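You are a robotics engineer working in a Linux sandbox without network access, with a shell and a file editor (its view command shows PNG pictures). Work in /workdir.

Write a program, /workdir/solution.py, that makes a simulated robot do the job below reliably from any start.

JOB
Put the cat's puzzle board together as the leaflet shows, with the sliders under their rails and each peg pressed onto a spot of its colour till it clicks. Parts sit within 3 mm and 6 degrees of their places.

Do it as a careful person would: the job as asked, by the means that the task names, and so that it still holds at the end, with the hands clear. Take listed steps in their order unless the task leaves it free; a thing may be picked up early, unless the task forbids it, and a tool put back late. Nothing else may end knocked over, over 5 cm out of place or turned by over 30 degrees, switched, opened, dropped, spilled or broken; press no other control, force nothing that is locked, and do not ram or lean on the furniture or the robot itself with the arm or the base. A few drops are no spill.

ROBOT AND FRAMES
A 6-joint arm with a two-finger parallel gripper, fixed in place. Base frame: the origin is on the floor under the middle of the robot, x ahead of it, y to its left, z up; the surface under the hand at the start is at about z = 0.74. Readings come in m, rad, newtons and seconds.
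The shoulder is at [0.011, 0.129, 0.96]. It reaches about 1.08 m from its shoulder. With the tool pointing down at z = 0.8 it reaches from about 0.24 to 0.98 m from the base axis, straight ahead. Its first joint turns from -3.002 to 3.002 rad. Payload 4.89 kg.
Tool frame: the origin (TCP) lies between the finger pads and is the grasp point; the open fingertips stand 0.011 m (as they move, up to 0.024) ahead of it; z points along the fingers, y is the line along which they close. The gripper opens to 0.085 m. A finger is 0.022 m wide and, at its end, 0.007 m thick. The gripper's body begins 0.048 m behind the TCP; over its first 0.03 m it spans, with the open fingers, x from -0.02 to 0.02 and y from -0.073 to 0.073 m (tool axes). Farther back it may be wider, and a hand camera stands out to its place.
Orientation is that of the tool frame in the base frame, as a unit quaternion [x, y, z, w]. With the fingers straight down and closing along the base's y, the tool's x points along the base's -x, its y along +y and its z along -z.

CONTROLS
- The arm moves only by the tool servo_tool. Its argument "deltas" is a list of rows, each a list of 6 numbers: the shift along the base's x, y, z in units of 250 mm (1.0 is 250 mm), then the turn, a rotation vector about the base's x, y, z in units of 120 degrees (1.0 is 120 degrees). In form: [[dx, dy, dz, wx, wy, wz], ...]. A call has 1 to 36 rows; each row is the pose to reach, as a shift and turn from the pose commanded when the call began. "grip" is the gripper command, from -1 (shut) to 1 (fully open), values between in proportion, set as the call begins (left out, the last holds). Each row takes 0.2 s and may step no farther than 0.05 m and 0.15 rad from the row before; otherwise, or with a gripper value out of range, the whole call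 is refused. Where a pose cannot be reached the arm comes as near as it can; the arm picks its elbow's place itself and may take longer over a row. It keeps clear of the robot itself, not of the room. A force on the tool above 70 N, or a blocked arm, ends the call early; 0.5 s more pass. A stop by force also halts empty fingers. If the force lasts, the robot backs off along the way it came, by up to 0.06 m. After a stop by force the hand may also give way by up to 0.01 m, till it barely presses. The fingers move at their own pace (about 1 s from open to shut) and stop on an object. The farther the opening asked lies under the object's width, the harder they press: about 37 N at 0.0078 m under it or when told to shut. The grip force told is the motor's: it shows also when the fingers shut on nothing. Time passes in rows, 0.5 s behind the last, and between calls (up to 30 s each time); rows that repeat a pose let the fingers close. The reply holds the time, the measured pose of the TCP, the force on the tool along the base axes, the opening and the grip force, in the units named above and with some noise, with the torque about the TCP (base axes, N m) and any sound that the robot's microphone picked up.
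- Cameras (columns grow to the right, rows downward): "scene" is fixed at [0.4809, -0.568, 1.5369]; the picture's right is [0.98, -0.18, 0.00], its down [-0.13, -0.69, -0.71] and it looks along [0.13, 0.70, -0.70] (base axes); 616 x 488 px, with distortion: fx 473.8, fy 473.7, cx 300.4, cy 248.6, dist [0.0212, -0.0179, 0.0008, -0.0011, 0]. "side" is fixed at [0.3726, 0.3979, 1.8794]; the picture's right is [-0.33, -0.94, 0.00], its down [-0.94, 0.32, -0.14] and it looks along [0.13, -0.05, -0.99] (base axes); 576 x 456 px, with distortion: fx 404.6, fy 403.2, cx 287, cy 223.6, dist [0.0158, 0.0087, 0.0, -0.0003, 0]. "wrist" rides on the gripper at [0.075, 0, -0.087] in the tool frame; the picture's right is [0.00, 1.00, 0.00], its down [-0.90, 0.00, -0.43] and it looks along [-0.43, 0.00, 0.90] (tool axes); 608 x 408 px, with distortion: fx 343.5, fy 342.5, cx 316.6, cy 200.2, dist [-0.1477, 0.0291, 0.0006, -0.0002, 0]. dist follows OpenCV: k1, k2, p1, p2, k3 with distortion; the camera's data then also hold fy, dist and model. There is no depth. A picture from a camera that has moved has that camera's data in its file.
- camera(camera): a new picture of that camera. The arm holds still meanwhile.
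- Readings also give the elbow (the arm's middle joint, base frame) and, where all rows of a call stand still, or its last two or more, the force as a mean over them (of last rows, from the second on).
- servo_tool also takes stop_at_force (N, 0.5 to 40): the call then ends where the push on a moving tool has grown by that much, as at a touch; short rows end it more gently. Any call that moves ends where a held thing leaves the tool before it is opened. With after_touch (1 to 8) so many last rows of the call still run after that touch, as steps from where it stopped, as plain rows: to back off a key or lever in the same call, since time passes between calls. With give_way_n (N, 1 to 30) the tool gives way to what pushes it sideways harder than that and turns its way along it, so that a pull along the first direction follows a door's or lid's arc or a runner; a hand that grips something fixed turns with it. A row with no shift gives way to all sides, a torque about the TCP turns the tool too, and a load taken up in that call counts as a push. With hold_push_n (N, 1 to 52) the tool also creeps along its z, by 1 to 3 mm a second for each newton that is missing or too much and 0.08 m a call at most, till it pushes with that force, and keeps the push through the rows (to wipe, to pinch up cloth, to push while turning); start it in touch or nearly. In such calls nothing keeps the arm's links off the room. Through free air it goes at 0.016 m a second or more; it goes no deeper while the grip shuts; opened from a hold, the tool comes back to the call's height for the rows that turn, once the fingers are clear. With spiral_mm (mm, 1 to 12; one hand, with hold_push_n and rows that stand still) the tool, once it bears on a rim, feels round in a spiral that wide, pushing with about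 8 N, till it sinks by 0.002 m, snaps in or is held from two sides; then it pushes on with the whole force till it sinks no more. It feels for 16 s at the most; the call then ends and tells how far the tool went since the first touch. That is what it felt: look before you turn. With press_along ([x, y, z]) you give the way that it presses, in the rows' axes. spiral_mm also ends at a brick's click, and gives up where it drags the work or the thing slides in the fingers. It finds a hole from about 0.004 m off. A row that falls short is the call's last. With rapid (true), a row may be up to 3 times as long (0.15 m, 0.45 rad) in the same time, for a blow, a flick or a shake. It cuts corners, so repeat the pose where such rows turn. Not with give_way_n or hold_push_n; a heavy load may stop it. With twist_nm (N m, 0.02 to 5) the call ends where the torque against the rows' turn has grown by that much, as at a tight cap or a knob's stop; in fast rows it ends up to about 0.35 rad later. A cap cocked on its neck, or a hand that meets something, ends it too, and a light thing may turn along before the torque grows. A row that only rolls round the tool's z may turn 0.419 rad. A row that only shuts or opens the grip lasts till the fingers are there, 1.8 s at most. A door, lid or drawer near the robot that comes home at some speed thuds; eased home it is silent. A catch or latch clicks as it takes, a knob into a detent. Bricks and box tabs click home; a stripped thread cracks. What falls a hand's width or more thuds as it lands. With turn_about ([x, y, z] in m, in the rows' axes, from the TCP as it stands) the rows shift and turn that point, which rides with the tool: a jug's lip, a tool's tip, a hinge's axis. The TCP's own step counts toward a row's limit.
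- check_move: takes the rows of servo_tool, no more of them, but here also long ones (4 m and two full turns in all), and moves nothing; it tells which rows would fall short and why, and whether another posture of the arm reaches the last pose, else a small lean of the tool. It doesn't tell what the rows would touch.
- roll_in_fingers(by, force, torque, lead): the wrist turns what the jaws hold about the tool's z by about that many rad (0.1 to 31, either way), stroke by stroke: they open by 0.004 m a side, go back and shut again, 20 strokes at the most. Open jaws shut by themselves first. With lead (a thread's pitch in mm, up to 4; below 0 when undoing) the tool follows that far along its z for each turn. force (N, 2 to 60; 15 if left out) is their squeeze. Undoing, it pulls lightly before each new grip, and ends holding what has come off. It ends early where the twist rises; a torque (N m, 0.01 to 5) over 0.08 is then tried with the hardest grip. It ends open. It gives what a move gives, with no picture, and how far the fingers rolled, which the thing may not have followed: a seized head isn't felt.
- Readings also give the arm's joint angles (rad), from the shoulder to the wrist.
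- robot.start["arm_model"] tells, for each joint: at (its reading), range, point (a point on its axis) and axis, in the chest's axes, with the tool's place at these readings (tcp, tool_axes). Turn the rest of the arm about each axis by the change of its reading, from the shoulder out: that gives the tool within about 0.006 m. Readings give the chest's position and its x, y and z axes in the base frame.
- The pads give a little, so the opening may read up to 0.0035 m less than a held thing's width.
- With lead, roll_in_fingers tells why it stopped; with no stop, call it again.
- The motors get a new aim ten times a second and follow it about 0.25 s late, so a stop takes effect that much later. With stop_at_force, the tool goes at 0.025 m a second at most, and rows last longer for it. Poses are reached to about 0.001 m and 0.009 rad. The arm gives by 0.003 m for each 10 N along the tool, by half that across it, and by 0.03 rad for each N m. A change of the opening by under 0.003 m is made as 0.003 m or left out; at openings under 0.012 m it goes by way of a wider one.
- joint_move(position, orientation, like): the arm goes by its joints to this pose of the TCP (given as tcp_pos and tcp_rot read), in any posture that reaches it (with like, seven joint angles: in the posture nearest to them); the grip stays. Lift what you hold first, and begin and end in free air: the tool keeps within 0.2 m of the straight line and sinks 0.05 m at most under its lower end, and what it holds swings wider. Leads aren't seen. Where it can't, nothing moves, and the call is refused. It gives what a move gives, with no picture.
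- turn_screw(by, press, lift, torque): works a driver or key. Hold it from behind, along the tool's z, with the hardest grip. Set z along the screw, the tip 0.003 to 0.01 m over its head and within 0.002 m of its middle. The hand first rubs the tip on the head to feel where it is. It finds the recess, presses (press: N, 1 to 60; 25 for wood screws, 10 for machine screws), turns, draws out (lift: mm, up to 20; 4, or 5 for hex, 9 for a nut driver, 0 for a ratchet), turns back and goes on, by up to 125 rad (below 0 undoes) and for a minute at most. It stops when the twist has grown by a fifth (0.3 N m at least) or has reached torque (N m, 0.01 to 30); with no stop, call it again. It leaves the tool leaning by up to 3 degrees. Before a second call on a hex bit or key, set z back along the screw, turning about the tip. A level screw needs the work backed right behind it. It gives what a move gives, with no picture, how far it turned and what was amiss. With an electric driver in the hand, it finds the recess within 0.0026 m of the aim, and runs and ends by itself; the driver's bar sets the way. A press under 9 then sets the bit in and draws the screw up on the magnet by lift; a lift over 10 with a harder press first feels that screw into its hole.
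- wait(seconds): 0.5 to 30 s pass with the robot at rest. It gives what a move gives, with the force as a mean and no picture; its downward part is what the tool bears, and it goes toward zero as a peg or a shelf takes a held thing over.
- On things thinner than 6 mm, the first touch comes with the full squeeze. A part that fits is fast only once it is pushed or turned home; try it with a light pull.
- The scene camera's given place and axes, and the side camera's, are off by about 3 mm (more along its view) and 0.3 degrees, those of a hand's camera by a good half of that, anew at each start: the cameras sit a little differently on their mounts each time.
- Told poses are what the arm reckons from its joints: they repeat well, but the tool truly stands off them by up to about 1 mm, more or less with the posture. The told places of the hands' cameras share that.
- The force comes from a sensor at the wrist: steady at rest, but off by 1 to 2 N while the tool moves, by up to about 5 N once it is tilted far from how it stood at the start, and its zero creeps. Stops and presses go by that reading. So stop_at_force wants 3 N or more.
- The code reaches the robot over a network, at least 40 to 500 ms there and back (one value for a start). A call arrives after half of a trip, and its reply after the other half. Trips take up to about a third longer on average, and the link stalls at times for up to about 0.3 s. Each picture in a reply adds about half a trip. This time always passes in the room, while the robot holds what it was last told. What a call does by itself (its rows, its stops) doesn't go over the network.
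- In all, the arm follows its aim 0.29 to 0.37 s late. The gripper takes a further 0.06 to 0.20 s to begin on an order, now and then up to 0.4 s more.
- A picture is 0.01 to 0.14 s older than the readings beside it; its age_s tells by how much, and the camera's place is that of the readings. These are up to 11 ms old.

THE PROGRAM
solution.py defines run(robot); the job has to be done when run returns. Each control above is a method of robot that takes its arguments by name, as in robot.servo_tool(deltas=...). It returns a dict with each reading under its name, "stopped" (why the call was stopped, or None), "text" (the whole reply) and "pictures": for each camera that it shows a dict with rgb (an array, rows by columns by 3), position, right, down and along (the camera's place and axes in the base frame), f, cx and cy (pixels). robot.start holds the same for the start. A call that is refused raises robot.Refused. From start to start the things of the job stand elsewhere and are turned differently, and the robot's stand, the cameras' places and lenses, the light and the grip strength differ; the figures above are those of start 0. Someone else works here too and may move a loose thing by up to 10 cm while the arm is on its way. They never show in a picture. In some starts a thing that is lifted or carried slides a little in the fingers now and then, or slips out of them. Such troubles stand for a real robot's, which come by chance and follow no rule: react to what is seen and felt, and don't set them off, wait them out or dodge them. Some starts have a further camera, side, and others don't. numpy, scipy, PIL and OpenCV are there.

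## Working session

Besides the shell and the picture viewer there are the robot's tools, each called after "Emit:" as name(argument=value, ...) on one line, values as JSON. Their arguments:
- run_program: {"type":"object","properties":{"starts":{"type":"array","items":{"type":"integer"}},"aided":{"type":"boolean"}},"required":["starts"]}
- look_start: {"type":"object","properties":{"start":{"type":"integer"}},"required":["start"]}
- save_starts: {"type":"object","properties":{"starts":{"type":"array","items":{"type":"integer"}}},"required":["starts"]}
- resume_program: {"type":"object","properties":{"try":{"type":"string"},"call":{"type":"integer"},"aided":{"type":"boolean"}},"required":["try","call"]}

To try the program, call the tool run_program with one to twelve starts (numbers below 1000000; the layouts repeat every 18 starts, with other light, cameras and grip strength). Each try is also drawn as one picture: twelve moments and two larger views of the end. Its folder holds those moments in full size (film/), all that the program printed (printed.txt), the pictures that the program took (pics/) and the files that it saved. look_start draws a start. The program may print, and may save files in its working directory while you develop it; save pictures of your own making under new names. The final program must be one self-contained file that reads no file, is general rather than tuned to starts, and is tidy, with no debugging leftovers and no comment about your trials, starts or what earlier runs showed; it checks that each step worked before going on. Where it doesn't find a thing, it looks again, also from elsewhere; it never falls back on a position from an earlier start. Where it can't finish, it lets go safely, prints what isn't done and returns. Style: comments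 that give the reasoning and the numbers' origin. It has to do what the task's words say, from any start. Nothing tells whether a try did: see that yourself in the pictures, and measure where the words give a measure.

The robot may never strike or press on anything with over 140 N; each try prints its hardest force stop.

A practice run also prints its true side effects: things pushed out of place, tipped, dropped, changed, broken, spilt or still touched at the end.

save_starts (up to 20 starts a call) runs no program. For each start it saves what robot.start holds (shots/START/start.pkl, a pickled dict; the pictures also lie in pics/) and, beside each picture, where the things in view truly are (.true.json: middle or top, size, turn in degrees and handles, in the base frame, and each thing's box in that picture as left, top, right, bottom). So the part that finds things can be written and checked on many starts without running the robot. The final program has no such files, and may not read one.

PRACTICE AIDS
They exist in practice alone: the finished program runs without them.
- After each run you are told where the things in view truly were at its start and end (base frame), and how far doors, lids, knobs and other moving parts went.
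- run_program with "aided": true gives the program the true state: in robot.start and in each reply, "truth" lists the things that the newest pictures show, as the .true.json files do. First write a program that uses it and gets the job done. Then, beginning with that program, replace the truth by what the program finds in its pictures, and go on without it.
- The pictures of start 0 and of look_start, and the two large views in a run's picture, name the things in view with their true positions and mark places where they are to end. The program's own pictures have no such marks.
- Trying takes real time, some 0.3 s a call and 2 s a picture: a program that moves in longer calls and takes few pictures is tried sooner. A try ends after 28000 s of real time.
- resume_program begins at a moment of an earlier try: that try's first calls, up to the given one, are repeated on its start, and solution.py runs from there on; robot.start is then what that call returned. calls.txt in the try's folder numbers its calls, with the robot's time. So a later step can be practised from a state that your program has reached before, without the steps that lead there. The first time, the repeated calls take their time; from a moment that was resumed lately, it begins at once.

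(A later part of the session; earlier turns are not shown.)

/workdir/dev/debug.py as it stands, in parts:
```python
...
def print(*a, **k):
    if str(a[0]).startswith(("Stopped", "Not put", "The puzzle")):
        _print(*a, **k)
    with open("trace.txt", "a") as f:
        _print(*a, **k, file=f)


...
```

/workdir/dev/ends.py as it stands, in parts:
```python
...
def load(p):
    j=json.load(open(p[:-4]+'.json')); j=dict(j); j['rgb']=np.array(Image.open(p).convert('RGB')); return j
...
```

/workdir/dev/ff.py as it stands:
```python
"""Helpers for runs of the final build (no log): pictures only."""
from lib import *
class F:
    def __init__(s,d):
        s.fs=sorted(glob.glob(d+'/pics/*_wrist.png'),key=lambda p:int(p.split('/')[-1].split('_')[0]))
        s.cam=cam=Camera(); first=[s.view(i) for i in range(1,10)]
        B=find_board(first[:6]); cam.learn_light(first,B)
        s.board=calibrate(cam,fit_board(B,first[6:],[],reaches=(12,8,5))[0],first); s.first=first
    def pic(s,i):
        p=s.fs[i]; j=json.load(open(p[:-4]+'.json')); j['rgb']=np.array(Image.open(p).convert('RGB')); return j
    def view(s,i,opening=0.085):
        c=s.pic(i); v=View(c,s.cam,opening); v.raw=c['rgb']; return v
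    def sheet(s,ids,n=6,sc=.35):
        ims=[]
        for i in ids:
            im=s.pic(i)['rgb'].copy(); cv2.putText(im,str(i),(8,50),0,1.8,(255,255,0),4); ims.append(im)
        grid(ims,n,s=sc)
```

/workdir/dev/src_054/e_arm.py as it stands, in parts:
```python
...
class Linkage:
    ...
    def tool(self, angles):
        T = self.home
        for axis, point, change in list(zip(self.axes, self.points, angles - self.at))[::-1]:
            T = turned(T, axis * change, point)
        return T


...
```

Emit:
run_program(starts=[330,331,332,333,334,335,336,337,338,339,340,341])

```text
start 330: the program ran to its end; ended at 1177 s after 673 calls; force stops 0; side effects: none; picture: runs/054_start330/film.png
truly, at the start (base frame, m): puzzle board middle [0.74, 0.05, 0.758], turned -90.0 degrees; red slider middle [0.594, -0.448, 0.753], turned -37.0 degrees; yellow slider middle [0.565, -0.152, 0.753], turned 79.0 degrees; blue slider middle [0.699, -0.392, 0.753], turned -145.0 degrees; stop pin middle [0.664, -0.152, 0.761], turned 146.0 degrees; notched upright middle [0.595, 0.131, 0.782], turned -63.0 degrees; notched upright middle [0.584, 0.372, 0.782], turned 79.0 degrees; notched upright middle [0.675, 0.463, 0.782], turned 68.0 degrees; green treat drum middle [0.762, 0.511, 0.759], turned -89.0 degrees; purple treat drum middle [0.559, -0.011, 0.759], turned 35.0 degrees; treat cup middle [0.566, 0.262, 0.758], turned -167.0 degrees; cup cover middle [0.619, -0.31, 0.755], turned -30.0 degrees; treat cup middle [0.697, 0.3, 0.758], turned -20.0 degrees; cup cover middle [1.045, -0.236, 0.755], turned 149.0 degrees; tall orange peg middle [0.748, -0.278, 0.75], turned -4.0 degrees; short teal peg middle [0.523, -0.218, 0.75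], turned 95.0 degrees
truly, at the end (base frame, m): puzzle board middle [0.739, 0.05, 0.758], turned -90.0 degrees; red slider middle [0.675, 0.152, 0.777], turned -90.0 degrees; yellow slider middle [0.675, 0.102, 0.777], turned 90.0 degrees; blue slider middle [0.675, 0.052, 0.777], turned -89.0 degrees; stop pin middle [0.675, 0.002, 0.768], turned 160.0 degrees; notched upright middle [0.803, 0.178, 0.789], turned -90.0 degrees; notched upright middle [0.803, 0.014, 0.789], turned 90.0 degrees; notched upright middle [0.803, 0.096, 0.789], turned -90.0 degrees; green treat drum middle [0.803, 0.136, 0.819], turned -90.0 degrees; purple treat drum middle [0.802, 0.054, 0.819], turned -90.0 degrees; treat cup middle [0.802, -0.068, 0.765], turned 164.0 degrees; cup cover middle [0.801, -0.069, 0.791], turned -1.0 degrees; treat cup middle [0.738, -0.068, 0.765], turned -53.0 degrees; cup cover middle [0.737, -0.068, 0.791], turned 150.0 degrees; tall orange peg middle [0.741, 0.037, 0.793], turned 144.0 degrees; short teal peg middle [0.741, 0.074, 0.781], turned 0.0 degrees
Setback: the jaws didn't get the teal peg
Setback: stopped in row 21: the held thing left the tool; the commanded pose is now the measured one
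Setback: stopped in row 8: the held thing left the tool; the commanded pose is now the measured one
The puzzle is put together.

start 331: the program ran to its end; ended at 1046 s after 609 calls; force stops 0; side effects: none; picture: runs/054_start331/film.png
truly, at the start (base frame, m): puzzle board middle [0.853, 0.006, 0.758], turned -89.0 degrees; red slider middle [0.648, -0.333, 0.753], turned 13.0 degrees; yellow slider middle [0.647, -0.246, 0.753], turned -139.0 degrees; blue slider middle [0.731, -0.268, 0.753], turned 162.0 degrees; stop pin middle [0.691, 0.042, 0.761], turned -69.0 degrees; notched upright middle [0.821, 0.351, 0.782], turned 165.0 degrees; notched upright middle [0.79, 0.477, 0.782], turned -129.0 degrees; notched upright middle [0.941, 0.374, 0.782], turned -50.0 degrees; green treat drum middle [0.742, 0.24, 0.759], turned -74.0 degrees; purple treat drum middle [0.962, 0.284, 0.759], turned -87.0 degrees; treat cup middle [0.657, 0.331, 0.758], turned -144.0 degrees; cup cover middle [0.825, -0.235, 0.755], turned 33.0 degrees; treat cup middle [0.706, 0.435, 0.758], turned -88.0 degrees; cup cover middle [0.691, -0.108, 0.755], turned -46.0 degrees; tall orange peg middle [0.943, -0.304, 0.75], turned 4.0 degrees; short teal peg middle [0.743, -0.343, 0.75], turned 117.0 degrees
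truly, at the end (base frame, m): puzzle board middle [0.852, 0.006, 0.758], turned -89.0 degrees; red slider middle [0.786, 0.107, 0.777], turned 91.0 degrees; yellow slider middle [0.786, 0.057, 0.777], turned -89.0 degrees; blue slider middle [0.788, 0.007, 0.777], turned 91.0 degrees; stop pin middle [0.788, -0.043, 0.768], turned -69.0 degrees; notched upright middle [0.914, 0.135, 0.789], turned 91.0 degrees; notched upright middle [0.916, -0.03, 0.789], turned -89.0 degrees; notched upright middle [0.915, 0.053, 0.789], turned -89.0 degrees; green treat drum middle [0.915, 0.093, 0.82], turned -89.0 degrees; purple treat drum middle [0.915, 0.011, 0.82], turned 91.0 degrees; treat cup middle [0.915, -0.112, 0.765], turned -173.0 degrees; cup cover middle [0.915, -0.111, 0.791], turned 48.0 degrees; treat cup middle [0.851, -0.113, 0.765], turned -131.0 degrees; cup cover middle [0.851, -0.113, 0.791], turned -45.0 degrees; tall orange peg middle [0.853, 0.067, 0.793], turned 129.0 degrees; short teal peg middle [0.853, 0.03, 0.781], turned -44.0 degrees
The puzzle is put together.

start 332: the program ran to its end; ended at 1344 s after 659 calls; force stops 0; side effects: cpuz peg4 on the floor; picture: runs/054_start332/film.png
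truly, at the start (base frame, m): puzzle board middle [0.849, 0.035, 0.758], turned -94.0 degrees; red slider middle [0.752, -0.304, 0.753], turned -113.0 degrees; yellow slider middle [0.587, -0.382, 0.753], turned 120.0 degrees; blue slider middle [0.669, -0.35, 0.753], turned 165.0 degrees; stop pin middle [0.614, -0.081, 0.761], turned -91.0 degrees; notched upright middle [0.678, 0.2, 0.782], turned 61.0 degrees; notched upright middle [0.959, 0.455, 0.782], turned -8.0 degrees; notched upright middle [0.903, 0.325, 0.782], turned 50.0 degrees; green treat drum middle [0.686, 0.451, 0.759], turned 60.0 degrees; purple treat drum middle [0.878, 0.417, 0.759], turned 83.0 degrees; treat cup middle [0.57, 0.162, 0.758], turned -167.0 degrees; cup cover middle [0.832, -0.238, 0.755], turned 57.0 degrees; treat cup middle [0.768, 0.348, 0.758], turned -167.0 degrees; cup cover middle [1.026, -0.228, 0.755], turned -155.0 degrees; tall orange peg middle [0.678, -0.107, 0.75], turned -156.0 degrees; short teal peg middle [0.747, -0.184, 0.75], turned -54.0 degrees
truly, at the end (base frame, m): puzzle board middle [0.848, 0.036, 0.758], turned -95.0 degrees; red slider middle [0.793, 0.144, 0.777], turned -95.0 degrees; yellow slider middle [0.79, 0.094, 0.777], turned 86.0 degrees; blue slider middle [0.784, 0.044, 0.777], turned -95.0 degrees; stop pin middle [0.781, -0.007, 0.768], turned -81.0 degrees; notched upright middle [0.678, 0.2, 0.782], turned 61.0 degrees; notched upright middle [0.959, 0.455, 0.782], turned -8.0 degrees; notched upright middle [0.903, 0.325, 0.782], turned 50.0 degrees; green treat drum middle [0.686, 0.451, 0.759], turned 60.0 degrees; purple treat drum middle [0.878, 0.417, 0.759], turned 83.0 degrees; treat cup middle [0.57, 0.162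, 0.758], turned -167.0 degrees; cup cover middle [0.832, -0.238, 0.755], turned 57.0 degrees; treat cup middle [0.768, 0.348, 0.758], turned -167.0 degrees; cup cover middle [1.026, -0.228, 0.755], turned -155.0 degrees; tall orange peg middle [0.861, 0.17, 0.793], turned 25.0 degrees; short teal peg middle [0.858, 0.133, 0.781], turned 99.0 degrees
Setback: stopped in row 15: the held thing left the tool; the commanded pose is now the measured one
Setback: no orange peg can be found
Setback: no orange peg can be found
Setback: no orange peg can be found
Setback: no orange peg can be found
Setback: no orange peg can be found
Setback: no orange peg can be found
Setback: no orange peg can be found
Setback: no orange peg can be found
Setback: no orange peg can be found
Setback: no orange peg can be found
Setback: no orange peg can be found
Setback: no orange peg can be found
Stopped: too many setbacks
Not put in: orange peg, upright, upright, upright, purple drum, green drum, cup, cup, cover, cover

start 333: the program ran to its end; ended at 1232 s after 696 calls; force stops 0; side effects: none; picture: runs/054_start333/film.png
truly, at the start (base frame, m): puzzle board middle [0.838, 0.084, 0.758], turned -89.0 degrees; red slider middle [1.044, -0.3, 0.753], turned 95.0 degrees; yellow slider middle [0.764, -0.404, 0.753], turned 171.0 degrees; blue slider middle [0.975, -0.371, 0.753], turned -18.0 degrees; stop pin middle [0.637, 0.163, 0.761], turned -179.0 degrees; notched upright middle [0.766, 0.322, 0.782], turned 30.0 degrees; notched upright middle [0.974, 0.092, 0.782], turned 178.0 degrees; notched upright middle [0.972, 0.281, 0.782], turned -54.0 degrees; green treat drum middle [0.668, 0.384, 0.759], turned 107.0 degrees; purple treat drum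 middle [0.694, 0.544, 0.759], turned -35.0 degrees; treat cup middle [0.949, 0.346, 0.758], turned 79.0 degrees; cup cover middle [0.835, -0.238, 0.755], turned -121.0 degrees; treat cup middle [0.669, 0.221, 0.758], turned 151.0 degrees; cup cover middle [0.655, 0.087, 0.755], turned -116.0 degrees; tall orange peg middle [0.746, -0.319, 0.75], turned 76.0 degrees; short teal peg middle [0.779, -0.156, 0.75], turned 50.0 degrees
truly, at the end (base frame, m): puzzle board middle [0.837, 0.084, 0.758], turned -89.0 degrees; red slider middle [0.771, 0.186, 0.777], turned 90.0 degrees; yellow slider middle [0.772, 0.136, 0.777], turned -88.0 degrees; blue slider middle [0.772, 0.085, 0.777], turned 91.0 degrees; stop pin middle [0.773, 0.034, 0.768], turned 167.0 degrees; notched upright middle [0.901, 0.048, 0.789], turned -89.0 degrees; notched upright middle [0.899, 0.213, 0.789], turned -89.0 degrees; notched upright middle [0.9, 0.131, 0.789], turned -89.0 degrees; green treat drum middle [0.899, 0.172, 0.82], turned 91.0 degrees; purple treat drum middle [0.901, 0.09, 0.819], turned -90.0 degrees; treat cup middle [0.9, -0.034, 0.765], turned 50.0 degrees; cup cover middle [0.901, -0.034, 0.791], turned -105.0 degrees; treat cup middle [0.837, -0.035, 0.765], turned 121.0 degrees; cup cover middle [0.836, -0.034, 0.791], turned -130.0 degrees; tall orange peg middle [0.837, 0.219, 0.793], turned 15.0 degrees; short teal peg middle [0.837, 0.182, 0.781], turned 180.0 degrees
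Setback: stopped in row 18: the held thing left the tool; the commanded pose is now the measured one
Setback: stopped in row 2: the held thing left the tool; the commanded pose is now the measured one
Setback: stopped in row 2: the held thing left the tool; the commanded pose is now the measured one
Setback: the orange peg is no longer where it was
Setback: the upright doesn't find its way in
The puzzle is put together.

start 334: the program ran to its end; ended at 1040 s after 599 calls; force stops 0; side effects: none; picture: runs/054_start334/film.png
truly, at the start (base frame, m): puzzle board middle [0.79, 0.0, 0.758], turned -90.0 degrees; red slider middle [0.833, -0.507, 0.753], turned -101.0 degrees; yellow slider middle [0.615, -0.212, 0.753], turned -72.0 degrees; blue slider middle [1.039, -0.406, 0.753], turned -120.0 degrees; stop pin middle [0.819, -0.201, 0.761], turned -172.0 degrees; notched upright middle [0.581, 0.077, 0.782], turned -59.0 degrees; notched upright middle [0.868, 0.221, 0.782], turned -129.0 degrees; notched upright middle [0.804, 0.301, 0.782], turned -36.0 degrees; green treat drum middle [0.988, 0.317, 0.759], turned 35.0 degrees; purple treat drum middle [0.725, 0.226, 0.759], turned -20.0 degrees; treat cup middle [0.62, 0.163, 0.758], turned -177.0 degrees; cup cover middle [0.879, -0.319, 0.755], turned 15.0 degrees; treat cup middle [0.625, 0.347, 0.758], turned -27.0 degrees; cup cover middle [0.716, -0.238, 0.755], turned -89.0 degrees; tall orange peg middle [0.931, -0.127, 0.75], turned -86.0 degrees; short teal peg middle [0.605, -0.125, 0.75], turned -124.0 degrees
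truly, at the end (base frame, m): puzzle board middle [0.79, 0.0, 0.758], turned -90.0 degrees; red slider middle [0.726, 0.103, 0.777], turned -90.0 degrees; yellow slider middle [0.727, 0.053, 0.777], turned -90.0 degrees; blue slider middle [0.726, 0.001, 0.777], turned -90.0 degrees; stop pin middle [0.726, -0.048, 0.768], turned -157.0 degrees; notched upright middle [0.854, 0.128, 0.789], turned -90.0 degrees; notched upright middle [0.854, 0.046, 0.789], turned -90.0 degrees; notched upright middle [0.854, -0.036, 0.789], turned -90.0 degrees; green treat drum middle [0.854, 0.088, 0.819], turned -90.0 degrees; purple treat drum middle [0.854, 0.004, 0.819], turned -90.0 degrees; treat cup middle [0.852, -0.118, 0.765], turned 167.0 degrees; cup cover middle [0.787, -0.118, 0.791], turned 30.0 degrees; treat cup middle [0.788, -0.118, 0.765], turned -58.0 degrees; cup cover middle [0.852, -0.119, 0.791], turned -74.0 degrees; tall orange peg middle [0.792, 0.135, 0.793], turned -155.0 degrees; short teal peg middle [0.792, 0.098, 0.781], turned 179.0 degrees
The puzzle is put together.

start 335: the program ran to its end; ended at 1080 s after 633 calls; force stops 0; side effects: none; picture: runs/054_start335/film.png
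truly, at the start (base frame, m): puzzle board middle [0.84, 0.05, 0.758], turned -90.0 degrees; red slider middle [0.651, -0.288, 0.753], turned 142.0 degrees; yellow slider middle [0.67, 0.037, 0.753], turned 65.0 degrees; blue slider middle [0.688, -0.206, 0.753], turned -109.0 degrees; stop pin middle [0.632, -0.138, 0.761], turned -110.0 degrees; notched upright middle [0.704, 0.27, 0.782], turned 6.0 degrees; notched upright middle [0.766, 0.559, 0.782], turned 76.0 degrees; notched upright middle [1.003, 0.366, 0.782], turned 120.0 degrees; green treat drum middle [0.715, 0.352, 0.759], turned 71.0 degrees; purple treat drum middle [0.857, 0.417, 0.759], turned 93.0 degrees; treat cup middle [0.681, 0.193, 0.758], turned 5.0 degrees; cup cover middle [0.756, -0.48, 0.755], turned 87.0 degrees; treat cup middle [0.706, 0.473, 0.758], turned 76.0 degrees; cup cover middle [1.064, -0.289, 0.755], turned 178.0 degrees; tall orange peg middle [1.01, 0.039, 0.75], turned 97.0 degrees; short teal peg middle [0.679, -0.437, 0.75], turned -11.0 degrees
truly, at the end (base frame, m): puzzle board middle [0.838, 0.051, 0.758], turned -90.0 degrees; red slider middle [0.774, 0.153, 0.777], turned 90.0 degrees; yellow slider middle [0.774, 0.103, 0.777], turned 91.0 degrees; blue slider middle [0.774, 0.052, 0.777], turned -91.0 degrees; stop pin middle [0.774, 0.002, 0.768], turned -96.0 degrees; notched upright middle [0.902, 0.179, 0.789], turned -90.0 degrees; notched upright middle [0.902, 0.015, 0.789], turned 90.0 degrees; notched upright middle [0.902, 0.097, 0.789], turned 90.0 degrees; green treat drum middle [0.902, 0.137, 0.819], turned 90.0 degrees; purple treat drum middle [0.902, 0.056, 0.82], turned -90.0 degrees; treat cup middle [0.901, -0.067, 0.765],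 turned -10.0 degrees; cup cover middle [0.836, -0.068, 0.791], turned 117.0 degrees; treat cup middle [0.836, -0.068, 0.765], turned 31.0 degrees; cup cover middle [0.9, -0.068, 0.791], turned 177.0 degrees; tall orange peg middle [0.84, 0.112, 0.793], turned -112.0 degrees; short teal peg middle [0.84, 0.001, 0.781], turned 158.0 degrees
Setback: the jaws didn't get the yellow slider
The puzzle is put together.

start 336: the program ran to its end; ended at 1138 s after 666 calls; force stops 0; side effects: none; picture: runs/054_start336/film.png
truly, at the start (base frame, m): puzzle board middle [0.761, -0.063, 0.758], turned -95.0 degrees; red slider middle [0.843, -0.514, 0.753], turned 121.0 degrees; yellow slider middle [0.576, -0.025, 0.753], turned 60.0 degrees; blue slider middle [0.725, -0.534, 0.753], turned -93.0 degrees; stop pin middle [0.929, 0.024, 0.761], turned 139.0 degrees; notched upright middle [0.752, 0.313, 0.782], turned 24.0 degrees; notched upright middle [0.641, 0.264, 0.782], turned -173.0 degrees; notched upright middle [0.594, 0.375, 0.782], turned -173.0 degrees; green treat drum middle [0.699, 0.164, 0.759], turned -89.0 degrees; purple treat drum middle [0.96, 0.298, 0.759], turned 82.0 degrees; treat cup middle [0.77, 0.231, 0.758], turned -24.0 degrees; cup cover middle [0.689, -0.305, 0.755], turned -28.0 degrees; treat cup middle [0.941, 0.172, 0.758], turned -28.0 degrees; cup cover middle [0.595, -0.419, 0.755], turned 136.0 degrees; tall orange peg middle [0.999, -0.062, 0.75], turned 102.0 degrees; short teal peg middle [0.928, -0.124, 0.75], turned 0.0 degrees
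truly, at the end (base frame, m): puzzle board middle [0.759, -0.063, 0.758], turned -95.0 degrees; red slider middle [0.704, 0.047, 0.777], turned 85.0 degrees; yellow slider middle [0.7, -0.003, 0.777], turned 85.0 degrees; blue slider middle [0.696, -0.055, 0.777], turned -95.0 degrees; stop pin middle [0.691, -0.105, 0.768], turned 119.0 degrees; notched upright middle [0.827, -0.023, 0.789], turned 85.0 degrees; notched upright middle [0.834, 0.059, 0.789], turned 85.0 degrees; notched upright middle [0.82, -0.104, 0.789], turned 85.0 degrees; green treat drum middle [0.83, 0.018, 0.82], turned 85.0 degrees; purple treat drum middle [0.822, -0.063, 0.819], turned -95.0 degrees; treat cup middle [0.746, -0.18, 0.765], turned -65.0 degrees; cup cover middle [0.81, -0.186, 0.791], turned -18.0 degrees; treat cup middle [0.81, -0.186, 0.765], turned -48.0 degrees; cup cover middle [0.747, -0.18, 0.791], turned 160.0 degrees; tall orange peg middle [0.773, 0.072, 0.793], turned 130.0 degrees; short teal peg middle [0.763, -0.039, 0.781], turned 175.0 degrees
Setback: the jaws didn't get the blue slider
Setback: the teal peg is no longer where it was
Setback: stopped in row 1: the held thing left the tool; the commanded pose is now the measured one
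The puzzle is put together.

start 337: the program ran to its end; ended at 1212 s after 665 calls; force stops 0; side effects: none; picture: runs/054_start337/film.png
truly, at the start (base frame, m): puzzle board middle [0.724, -0.052, 0.758], turned 84.0 degrees; red slider middle [0.699, -0.288, 0.753], turned 8.0 degrees; yellow slider middle [0.604, -0.316, 0.753], turned -105.0 degrees; blue slider middle [0.742, -0.523, 0.753], turned 107.0 degrees; stop pin middle [0.651, 0.168, 0.761], turned -85.0 degrees; notched upright middle [0.82, 0.159, 0.782], turned 150.0 degrees; notched upright middle [0.81, 0.312, 0.782], turned 116.0 degrees; notched upright middle [0.641, 0.236, 0.782], turned 139.0 degrees; green treat drum middle [0.706, 0.311, 0.759], turned -81.0 degrees; purple treat drum middle [0.937, 0.347, 0.759], turned 17.0 degrees; treat cup middle [0.784, 0.24, 0.758], turned 65.0 degrees; cup cover middle [1.053, -0.366, 0.755], turned 179.0 degrees; treat cup middle [0.722, 0.427, 0.758], turned -111.0 degrees; cup cover middle [0.912, -0.488, 0.755], turned -129.0 degrees; tall orange peg middle [0.677, -0.407, 0.75], turned 95.0 degrees; short teal peg middle [0.867, -0.302, 0.75], turned 149.0 degrees
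truly, at the end (base frame, m): puzzle board middle [0.723, -0.052, 0.758], turned 83.0 degrees; red slider middle [0.775, -0.161, 0.777], turned 84.0 degrees; yellow slider middle [0.781, -0.111, 0.777], turned -97.0 degrees; blue slider middle [0.786, -0.061, 0.777], turned 83.0 degrees; stop pin middle [0.792, -0.012, 0.768], turned -71.0 degrees; notched upright middle [0.644, -0.172, 0.789], turned 83.0 degrees; notched upright middle [0.663, -0.009, 0.789], turned 83.0 degrees; notched upright middle [0.654, -0.09, 0.789], turned 83.0 degrees; green treat drum middle [0.649, -0.13, 0.819], turned 83.0 degrees; purple treat drum middle [0.659, -0.049, 0.82], turned -97.0 degrees; treat cup middle [0.675, 0.073, 0.765], turned 44.0 degrees; cup cover middle [0.675, 0.073, 0.791], turned -143.0 degrees; treat cup middle [0.739, 0.066, 0.765], turned -141.0 degrees; cup cover middle [0.739, 0.065, 0.791], turned -105.0 degrees; tall orange peg middle [0.722, -0.039, 0.793], turned -111.0 degrees; short teal peg middle [0.709, -0.149, 0.781], turned -133.0 degrees
Setback: the blue slider doesn't sit in its place
Setback: stopped in row 11: the held thing left the tool; the commanded pose is now the measured one
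The puzzle is put together.

start 338: the program ran to its end; ended at 1359 s after 621 calls; force stops 0; side effects: none; picture: runs/054_start338/film.png
truly, at the start (base frame, m): puzzle board middle [0.841, 0.075, 0.758], turned -91.0 degrees; red slider middle [0.932, -0.367, 0.753], turned -16.0 degrees; yellow slider middle [0.677, -0.308, 0.753], turned -133.0 degrees; blue slider middle [0.674, -0.398, 0.753], turned 52.0 degrees; stop pin middle [0.821, -0.132, 0.761], turned 81.0 degrees; notched upright middle [1.013, 0.343, 0.782], turned -79.0 degrees; notched upright middle [0.653, 0.267, 0.782], turned 115.0 degrees; notched upright middle [0.783, 0.351, 0.782], turned -96.0 degrees; green treat drum middle [0.753, 0.524, 0.759], turned 154.0 degrees; purple treat drum middle [0.67, -0.07, 0.759], turned -155.0 degrees; treat cup middle [0.685, 0.119, 0.758], turned 58.0 degrees; cup cover middle [0.888, -0.153, 0.755], turned 10.0 degrees; treat cup middle [0.683, 0.392, 0.758], turned 62.0 degrees; cup cover middle [0.772, -0.268, 0.755], turned 18.0 degrees; tall orange peg middle [0.983, -0.034, 0.75], turned 125.0 degrees; short teal peg middle [1.099, -0.216, 0.75], turned 21.0 degrees
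truly, at the end (base frame, m): puzzle board middle [0.839, 0.075, 0.758], turned -92.0 degrees; red slider middle [0.778, 0.18, 0.777], turned 88.0 degrees; yellow slider middle [0.777, 0.13, 0.777], turned -91.0 degrees; blue slider middle [0.776, 0.079, 0.777], turned 88.0 degrees; stop pin middle [0.774, 0.029, 0.768], turned 81.0 degrees; notched upright middle [0.904, 0.119, 0.789], turned -92.0 degrees; notched upright middle [0.907, 0.201, 0.789], turned 89.0 degrees; notched upright middle [0.902, 0.037, 0.789], turned -92.0 degrees; green treat drum middle [0.906, 0.161, 0.819], turned -92.0 degrees; purple treat drum middle [0.904, 0.078, 0.82], turned 88.0 degrees; treat cup middle [0.898, -0.044, 0.765], turned 41.0 degrees; cup cover middle [0.898, -0.044, 0.791], turned 9.0 degrees; treat cup middle [0.834, -0.042, 0.765], turned 33.0 degrees; cup cover middle [0.834, -0.042, 0.791], turned 31.0 degrees; tall orange peg middle [0.845, 0.21, 0.793], turned -106.0 degrees; short teal peg middle [0.842, 0.099, 0.781], turned -180.0 degrees
Setback: the jaws didn't get the red slider
The puzzle is put together.

start 339: the program ran to its end; ended at 951 s after 564 calls; force stops 0; side effects: none; picture: runs/054_start339/film.png
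truly, at the start (base frame, m): puzzle board middle [0.776, 0.045, 0.758], turned -93.0 degrees; red slider middle [0.581, -0.339, 0.753], turned -64.0 degrees; yellow slider middle [0.573, -0.128, 0.753], turned 62.0 degrees; blue slider middle [0.695, -0.232, 0.753], turned -36.0 degrees; stop pin middle [0.631, 0.111, 0.761], turned -51.0 degrees; notched upright middle [0.759, 0.562, 0.782], turned -96.0 degrees; notched upright middle [0.77, 0.401, 0.782], turned -147.0 degrees; notched upright middle [0.668, 0.436, 0.782], turned -161.0 degrees; green treat drum middle [0.746, 0.466, 0.759], turned -8.0 degrees; purple treat drum middle [0.896, 0.323, 0.759], turned 22.0 degrees; treat cup middle [0.67, 0.321, 0.758], turned 141.0 degrees; cup cover middle [0.548, 0.131, 0.755], turned -72.0 degrees; treat cup middle [0.577, 0.309, 0.758], turned -139.0 degrees; cup cover middle [0.694, -0.403, 0.755], turned -58.0 degrees; tall orange peg middle [0.837, -0.165, 0.75], turned 28.0 degrees; short teal peg middle [0.593, -0.238, 0.75], turned -149.0 degrees
truly, at the end (base frame, m): puzzle board middle [0.776, 0.045, 0.758], turned -94.0 degrees; red slider middle [0.718, 0.152, 0.777], turned -93.0 degrees; yellow slider middle [0.715, 0.101, 0.777], turned 87.0 degrees; blue slider middle [0.712, 0.051, 0.777], turned -93.0 degrees; stop pin middle [0.709, 0.001, 0.768], turned -69.0 degrees; notched upright middle [0.837, 0.005, 0.789], turned -93.0 degrees; notched upright middle [0.847, 0.169, 0.789], turned -93.0 degrees; notched upright middle [0.843, 0.087, 0.789], turned 86.0 degrees; green treat drum middle [0.845, 0.127, 0.819], turned 86.0 degrees; purple treat drum middle [0.839, 0.047, 0.82], turned -93.0 degrees; treat cup middle [0.831,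 -0.077, 0.765], turned 108.0 degrees; cup cover middle [0.83, -0.077, 0.791], turned -90.0 degrees; treat cup middle [0.767, -0.073, 0.765], turned -172.0 degrees; cup cover middle [0.767, -0.073, 0.791], turned -32.0 degrees; tall orange peg middle [0.786, 0.179, 0.793], turned -106.0 degrees; short teal peg middle [0.779, 0.069, 0.781], turned 101.0 degrees
The puzzle is put together.

start 340: the program ran to its end; ended at 1013 s after 571 calls; force stops 0; side effects: none; picture: runs/054_start340/film.png
truly, at the start (base frame, m): puzzle board middle [0.766, 0.045, 0.758], turned 1.0 degrees; red slider middle [0.655, -0.271, 0.753], turned -162.0 degrees; yellow slider middle [0.673, -0.442, 0.753], turned -68.0 degrees; blue slider middle [0.845, -0.413, 0.753], turned 127.0 degrees; stop pin middle [0.868, -0.342, 0.761], turned 70.0 degrees; notched upright middle [0.889, 0.415, 0.782], turned -27.0 degrees; notched upright middle [0.859, 0.255, 0.782], turned 92.0 degrees; notched upright middle [0.656, 0.379, 0.782], turned 105.0 degrees; green treat drum middle [0.793, 0.4, 0.759], turned -10.0 degrees; purple treat drum middle [0.746, 0.212, 0.759], turned -26.0 degrees; treat cup middle [0.632, 0.239, 0.758], turned 26.0 degrees; cup cover middle [1.013, -0.303, 0.755], turned 150.0 degrees; treat cup middle [0.767, 0.297, 0.758], turned 169.0 degrees; cup cover middle [0.738, -0.241, 0.755], turned -101.0 degrees; tall orange peg middle [0.689, -0.15, 0.75], turned -30.0 degrees; short teal peg middle [0.917, -0.326, 0.75], turned 61.0 degrees
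truly, at the end (base frame, m): puzzle board middle [0.764, 0.044, 0.758], turned 2.0 degrees; red slider middle [0.662, -0.023, 0.777], turned -178.0 degrees; yellow slider middle [0.712, -0.022, 0.777], turned 2.0 degrees; blue slider middle [0.763, -0.02, 0.777], turned -178.0 degrees; stop pin middle [0.813, -0.018, 0.768], turned 86.0 degrees; notched upright middle [0.797, 0.109, 0.789], turned -178.0 degrees; notched upright middle [0.633, 0.104, 0.789], turned 2.0 degrees; notched upright middle [0.716, 0.107, 0.789], turned 2.0 degrees; green treat drum middle [0.674, 0.105, 0.819], turned 2.0 degrees; purple treat drum middle [0.756, 0.108, 0.82], turned 2.0 degrees; treat cup middle [0.88, 0.11, 0.765], turned 13.0 degrees; cup cover middle [0.881, 0.046, 0.791], turned 152.0 degrees; treat cup middle [0.882, 0.045, 0.765], turned 111.0 degrees; cup cover middle [0.88, 0.11, 0.791], turned -69.0 degrees; tall orange peg middle [0.629, 0.042, 0.793], turned 167.0 degrees; short teal peg middle [0.813, 0.048, 0.781], turned 56.0 degrees
Setback: stopped in row 1: the held thing left the tool; the commanded pose is now the measured one
The puzzle is put together.

start 341: the program ran to its end; ended at 970 s after 574 calls; force stops 0; side effects: none; picture: runs/054_start341/film.png
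truly, at the start (base frame, m): puzzle board middle [0.672, 0.011, 0.758], turned -100.0 degrees; red slider middle [0.572, -0.602, 0.753], turned -9.0 degrees; yellow slider middle [0.481, -0.232, 0.753], turned 71.0 degrees; blue slider middle [0.827, -0.325, 0.753], turned 94.0 degrees; stop pin middle [0.743, -0.351, 0.761], turned 134.0 degrees; notched upright middle [0.614, 0.228, 0.782], turned 100.0 degrees; notched upright middle [0.676, 0.351, 0.782], turned -57.0 degrees; notched upright middle [0.897, 0.373, 0.782], turned 5.0 degrees; green treat drum middle [0.89, 0.156, 0.759], turned 45.0 degrees; purple treat drum middle [0.494, 0.11, 0.759], turned 113.0 degrees; treat cup middle [0.551, 0.338, 0.758], turned -81.0 degrees; cup cover middle [0.708, -0.269, 0.755], turned -127.0 degrees; treat cup middle [0.545, 0.247, 0.758], turned -97.0 degrees; cup cover middle [0.644, -0.444, 0.755], turned 104.0 degrees; tall orange peg middle [0.624, -0.24, 0.75], turned -30.0 degrees; short teal peg middle [0.831, -0.429, 0.75], turned -167.0 degrees
truly, at the end (base frame, m): puzzle board middle [0.672, 0.012, 0.758], turned -100.0 degrees; red slider middle [0.627, 0.124, 0.777], turned 80.0 degrees; yellow slider middle [0.618, 0.075, 0.777], turned 79.0 degrees; blue slider middle [0.609, 0.025, 0.777], turned 80.0 degrees; stop pin middle [0.6, -0.025, 0.768], turned 156.0 degrees; notched upright middle [0.757, 0.126, 0.789], turned 80.0 degrees; notched upright middle [0.743, 0.045, 0.789], turned -100.0 degrees; notched upright middle [0.728, -0.035, 0.789], turned -100.0 degrees; green treat drum middle [0.75, 0.086, 0.82], turned 80.0 degrees; purple treat drum middle [0.736, 0.004, 0.819], turned 80.0 degrees; treat cup middle [0.65, -0.104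, 0.765], turned -122.0 degrees; cup cover middle [0.713, -0.116, 0.791], turned -123.0 degrees; treat cup middle [0.712, -0.115, 0.765], turned -137.0 degrees; cup cover middle [0.65, -0.104, 0.791], turned 124.0 degrees; tall orange peg middle [0.697, 0.144, 0.793], turned -130.0 degrees; short teal peg middle [0.665, -0.038, 0.781], turned -71.0 degrees
Setback: the jaws didn't get the orange peg
The puzzle is put together.
```

```bash
cd /workdir/dev; python ends.py 054 | cut -c1-130; cp v/ends_054.png v/ends_054_keep.png; python - <<'E'
from ff import *
f=F('../runs/054_start332'); print(len(f.fs))
for i in range(62,86):
    j=json.load(open(f.fs[i][:-4]+'.json')); v=f.view(i); print(i,f.fs[i].split('/')[-1][:3],v.tool[:3,3].round(3),v.tool[:3,2].round(2))
f.sheet(range(66,90))
E
```

```text
054_start330 board 1.00 0.3/+0.7(0.9) 0.2/+0.3(0.9) 0.1/-0.1(0.9) 0.9/+1.0(1.0) 0.3/+0.6(0.9) 0.2/+0.5(0.8)
054_start331 board 1.00 0.2/+0.7(0.9) 0.1/+0.4(1.0) 0.1/-0.1(0.9) 0.3/+0.8(0.9) 0.1/+0.6(0.8) 0.1/+0.5(0.8)
054_start332 board 1.00 0.1/-0.1(0.9) 0.2/+0.3(1.0) 0.3/-0.3(1.0) 0.1/+0.2(1.0) 0.2/+0.6(1.0) 1.4/+2.7(0.1)
054_start333 board 0.98 0.1/+0.7(0.9) 0.1/+0.5(0.9) 0.1/+0.2(0.9) 0.2/+0.3(0.9) 0.2/+0.5(0.7) 0.1/+0.4(0.7)
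054_start334 board 0.99 0.3/+0.4(0.9) 0.1/+0.1(0.9) 0.1/+0.2(0.9) 0.2/+0.2(0.9) 0.1/+0.4(0.8) 0.2/+0.7(0.7)
054_start335 board 1.00 0.4/-0.1(0.9) 0.2/-0.2(0.9) 0.1/-0.1(0.9) 0.7/-0.4(0.9) 0.4/-0.0(0.8) 0.0/+0.6(0.8)
054_start336 board 0.99 0.1/+0.6(0.8) 0.1/+0.0(0.9) 0.2/-0.3(0.9) 0.2/+0.4(1.0) 0.1/+0.1(0.9) 0.3/+0.2(0.9)
054_start337 board 1.00 0.3/+0.3(0.7) 0.2/+0.3(0.8) 0.1/+0.1(0.8) 0.3/+0.4(0.9) 0.2/+0.6(0.7) 0.2/+0.6(0.7)
054_start338 board 1.00 0.1/+0.6(0.9) 0.1/+0.2(0.9) 0.1/+0.0(0.9) 0.2/+0.5(0.9) 0.1/+0.3(0.8) 0.1/+0.7(0.8)
054_start339 board 1.00 0.2/+0.7(0.8) 0.2/+0.4(0.9) 0.1/+0.1(0.9) 0.4/+0.4(0.9) 0.2/+0.6(0.8) 0.2/+0.8(0.8)
054_start340 board 1.00 0.1/+0.3(0.9) 0.1/+0.3(0.8) 0.1/+0.3(0.9) 0.3/+0.4(1.0) 0.1/+0.7(0.9) 0.0/+0.6(0.9)
054_start341 board 1.00 0.1/+0.9(0.9) 0.2/+0.7(0.9) 0.2/+0.1(1.0) 0.4/+0.5(0.9) 0.1/+0.6(0.9) 0.0/+0.6(0.9)
213
62 337 [0.581 0.017 0.817] [ 0.29  0.63 -0.72]
63 346 [0.64  0.07  0.798] [ 0.77  0.   -0.64]
64 354 [0.657 0.07  0.85 ] [ 0.  0. -1.]
65 362 [0.854 0.099 0.843] [-0.  0. -1.]
66 373 [0.85  0.093 0.878] [ 0.  0. -1.]
67 375 [0.85  0.103 0.878] [-0. -0. -1.]
68 378 [ 0.548 -0.49   0.817] [ 0.67  0.16 -0.72]
69 387 [ 0.816 -0.017  0.942] [ 0.  0. -1.]
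70 390 [0.791 0.064 0.942] [ 0. -0. -1.]
71 392 [0.869 0.097 0.942] [ 0.  0. -1.]
72 394 [ 0.679 -0.312  0.942] [ 0.  0. -1.]
73 396 [ 0.601 -0.345  0.942] [-0.  0. -1.]
74 398 [ 0.626 -0.426  0.941] [-0. -0. -1.]
75 401 [ 0.629 -0.442  1.08 ] [-0.  0. -1.]
76 403 [ 0.628 -0.112  1.08 ] [ 0.  0. -1.]
77 405 [0.628 0.218 1.08 ] [ 0. -0. -1.]
78 407 [0.828 0.218 1.079] [-0. -0. -1.]
79 409 [ 0.828 -0.112  1.079] [ 0. -0. -1.]
80 412 [ 0.789 -0.419  1.08 ] [ 0. -0. -1.]
81 416 [ 0.864 -0.023  0.942] [-0. -0. -1.]
82 418 [0.788 0.016 0.942] [-0. -0. -1.]
83 420 [0.822 0.094 0.942] [ 0.  0. -1.]
84 422 [ 0.763 -0.362  0.942] [-0. -0. -1.]
85 424 [ 0.73  -0.44   0.942] [-0.  0. -1.]
```

View /workdir/dev/v/p.png

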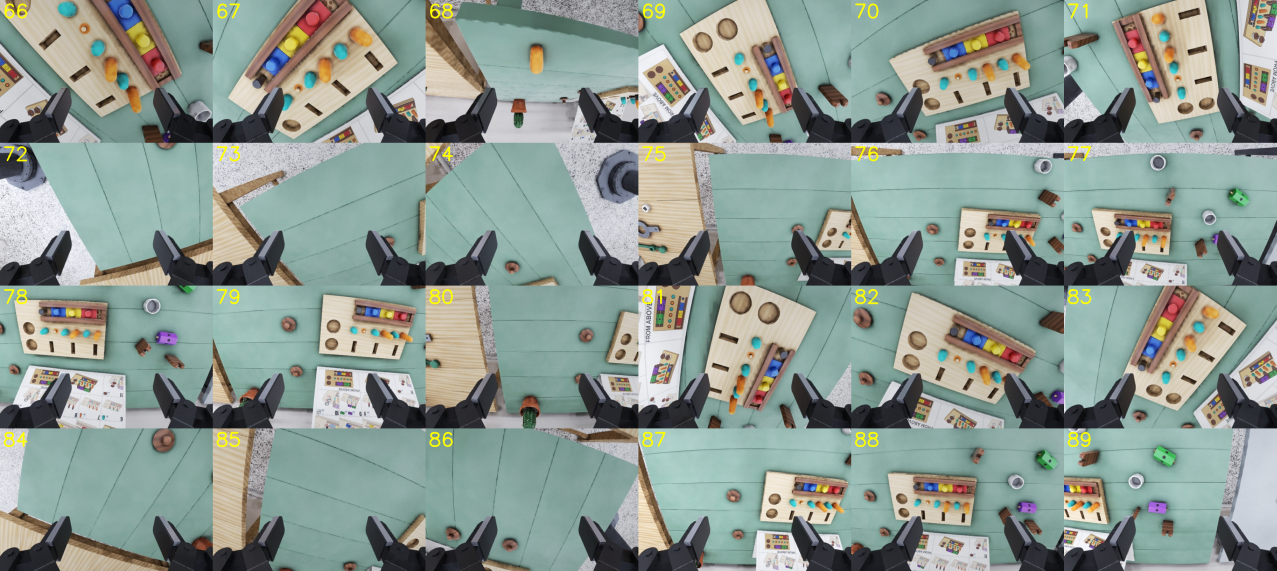

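```bash
cd /workdir; cmp solution.py dev/final_054.py && echo same; ls runs | tail -15; cat dev/meas.py | head -80; ls dev
```

```text
same
053_start231
053_start263
053_start318
054_start330
054_start331
054_start332
054_start333
054_start334
054_start335
054_start336
054_start337
054_start338
054_start339
054_start340
054_start341
import sys,numpy as np
sys.path.insert(0,'/workdir')
import solution as S
# per start: board x y yaw | red yellow blue pin 3 uprights green purple cup cover cup cover orange teal (x y, mm)
K=[*S.SLIDERS,S.PIN,*[S.UPRIGHT]*3,S.DRUMS[1],S.DRUMS[0],S.CUP,S.COVER,S.CUP,S.COVER,S.PEGS[1],S.PEGS[0]]
for l in open(sys.argv[1]):
    v=np.array(l.split(),float); P=v[4:].reshape(-1,2)-v[1:3]; best=None
    for a in np.radians(v[3]+np.linspace(-.5,.5,11)):   # the yaw is told to a whole degree only
        Q=P@np.array([[np.cos(a),-np.sin(a)],[np.sin(a),np.cos(a)]])
        e=np.array([min(np.linalg.norm(q-p.pose[:2,3]*1000) for p in S.PLACES if p.kind is k) for q,k in zip(Q,K)])
        if best is None or (e**2).sum()<(best**2).sum(): best=e
    print(int(v[0]),'worst %.1f mm (%s)'%(best.max(),K[best.argmax()].name),'sliders',best[:3].round(1))
_all.py
audit.py
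audit2.py
before_tidy.py
bench.pkl
bench.py
bench_make.py
board.pkl
build.sh
c1.py
c2.out
c2.py
c3.py
c4.py
c5.py
c6.py
c7.py
c8.py
c9.out
c9.py
colours.py
cups.pkl
d1.py
d2.py
d3.py
d4.py
d5.py
d6.py
d7.py
debug.py
e20.py
e21.py
e22.py
e23.py
e24.py
e30.py
e31.py
e32.py
e33.py
e40.py
e41.py
e42.py
e43.py
e44.py
e50.py
e51.py
e52.py
e53.py
e60.py
e61.py
e62.py
e63.py
ed.py
ends.py
ff.py
final_021.py
final_034.py
final_051.py
final_054.py
fitboard.py
geo.py
h1.py
harness_cup.py
harness_drop.py
harness_drop2.py
harness_look.py
held.py
hues.pkl
keep318
keep4006
keep77777
lib.py
lint.py
ls_truth.py
m1.py
m2.py
m3.py
meas.py
mk_resume.py
moved.py
pix.pkl
pix.py
rect.py
rep.py
shapes_fit.py
shw.py
solution_010.py
src
src_007
src_008
src_009
src_010
src_015
src_020
src_021
src_022
src_034
src_041
src_045
src_051
src_054
t0.py
t021.txt
t034.txt
t1.py
t10.py
t11.py
t12.py
t13.py
t14.py
t15.py
t16.py
t17.py
t18.py
t19.py
t2.py
t20.py
t21.py
t22.py
t3.py
t30.py
t31.py
t32.py
t33.py
t4.py
t40.py
t41.py
t42.py
t43.py
t44.py
t45.py
t46.py
t47.out
t47.py
t48.py
t49.py
t5.py
t50.py
t6.py
t7.py
t8.py
t9.py
tidy1.py
tr.py
v
world10.pkl
world12.pkl
world13.pkl
world14.pkl
world16.pkl
world17.pkl
world2.pkl
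world4.pkl
world5.pkl
world6.pkl
world7.pkl
world9.pkl
x1.py
x2.py
x3.py
x4.py
xlib.py
y1.py
y2.py
y3.py
y4.py
y5.py
y6.py
y7.py
```

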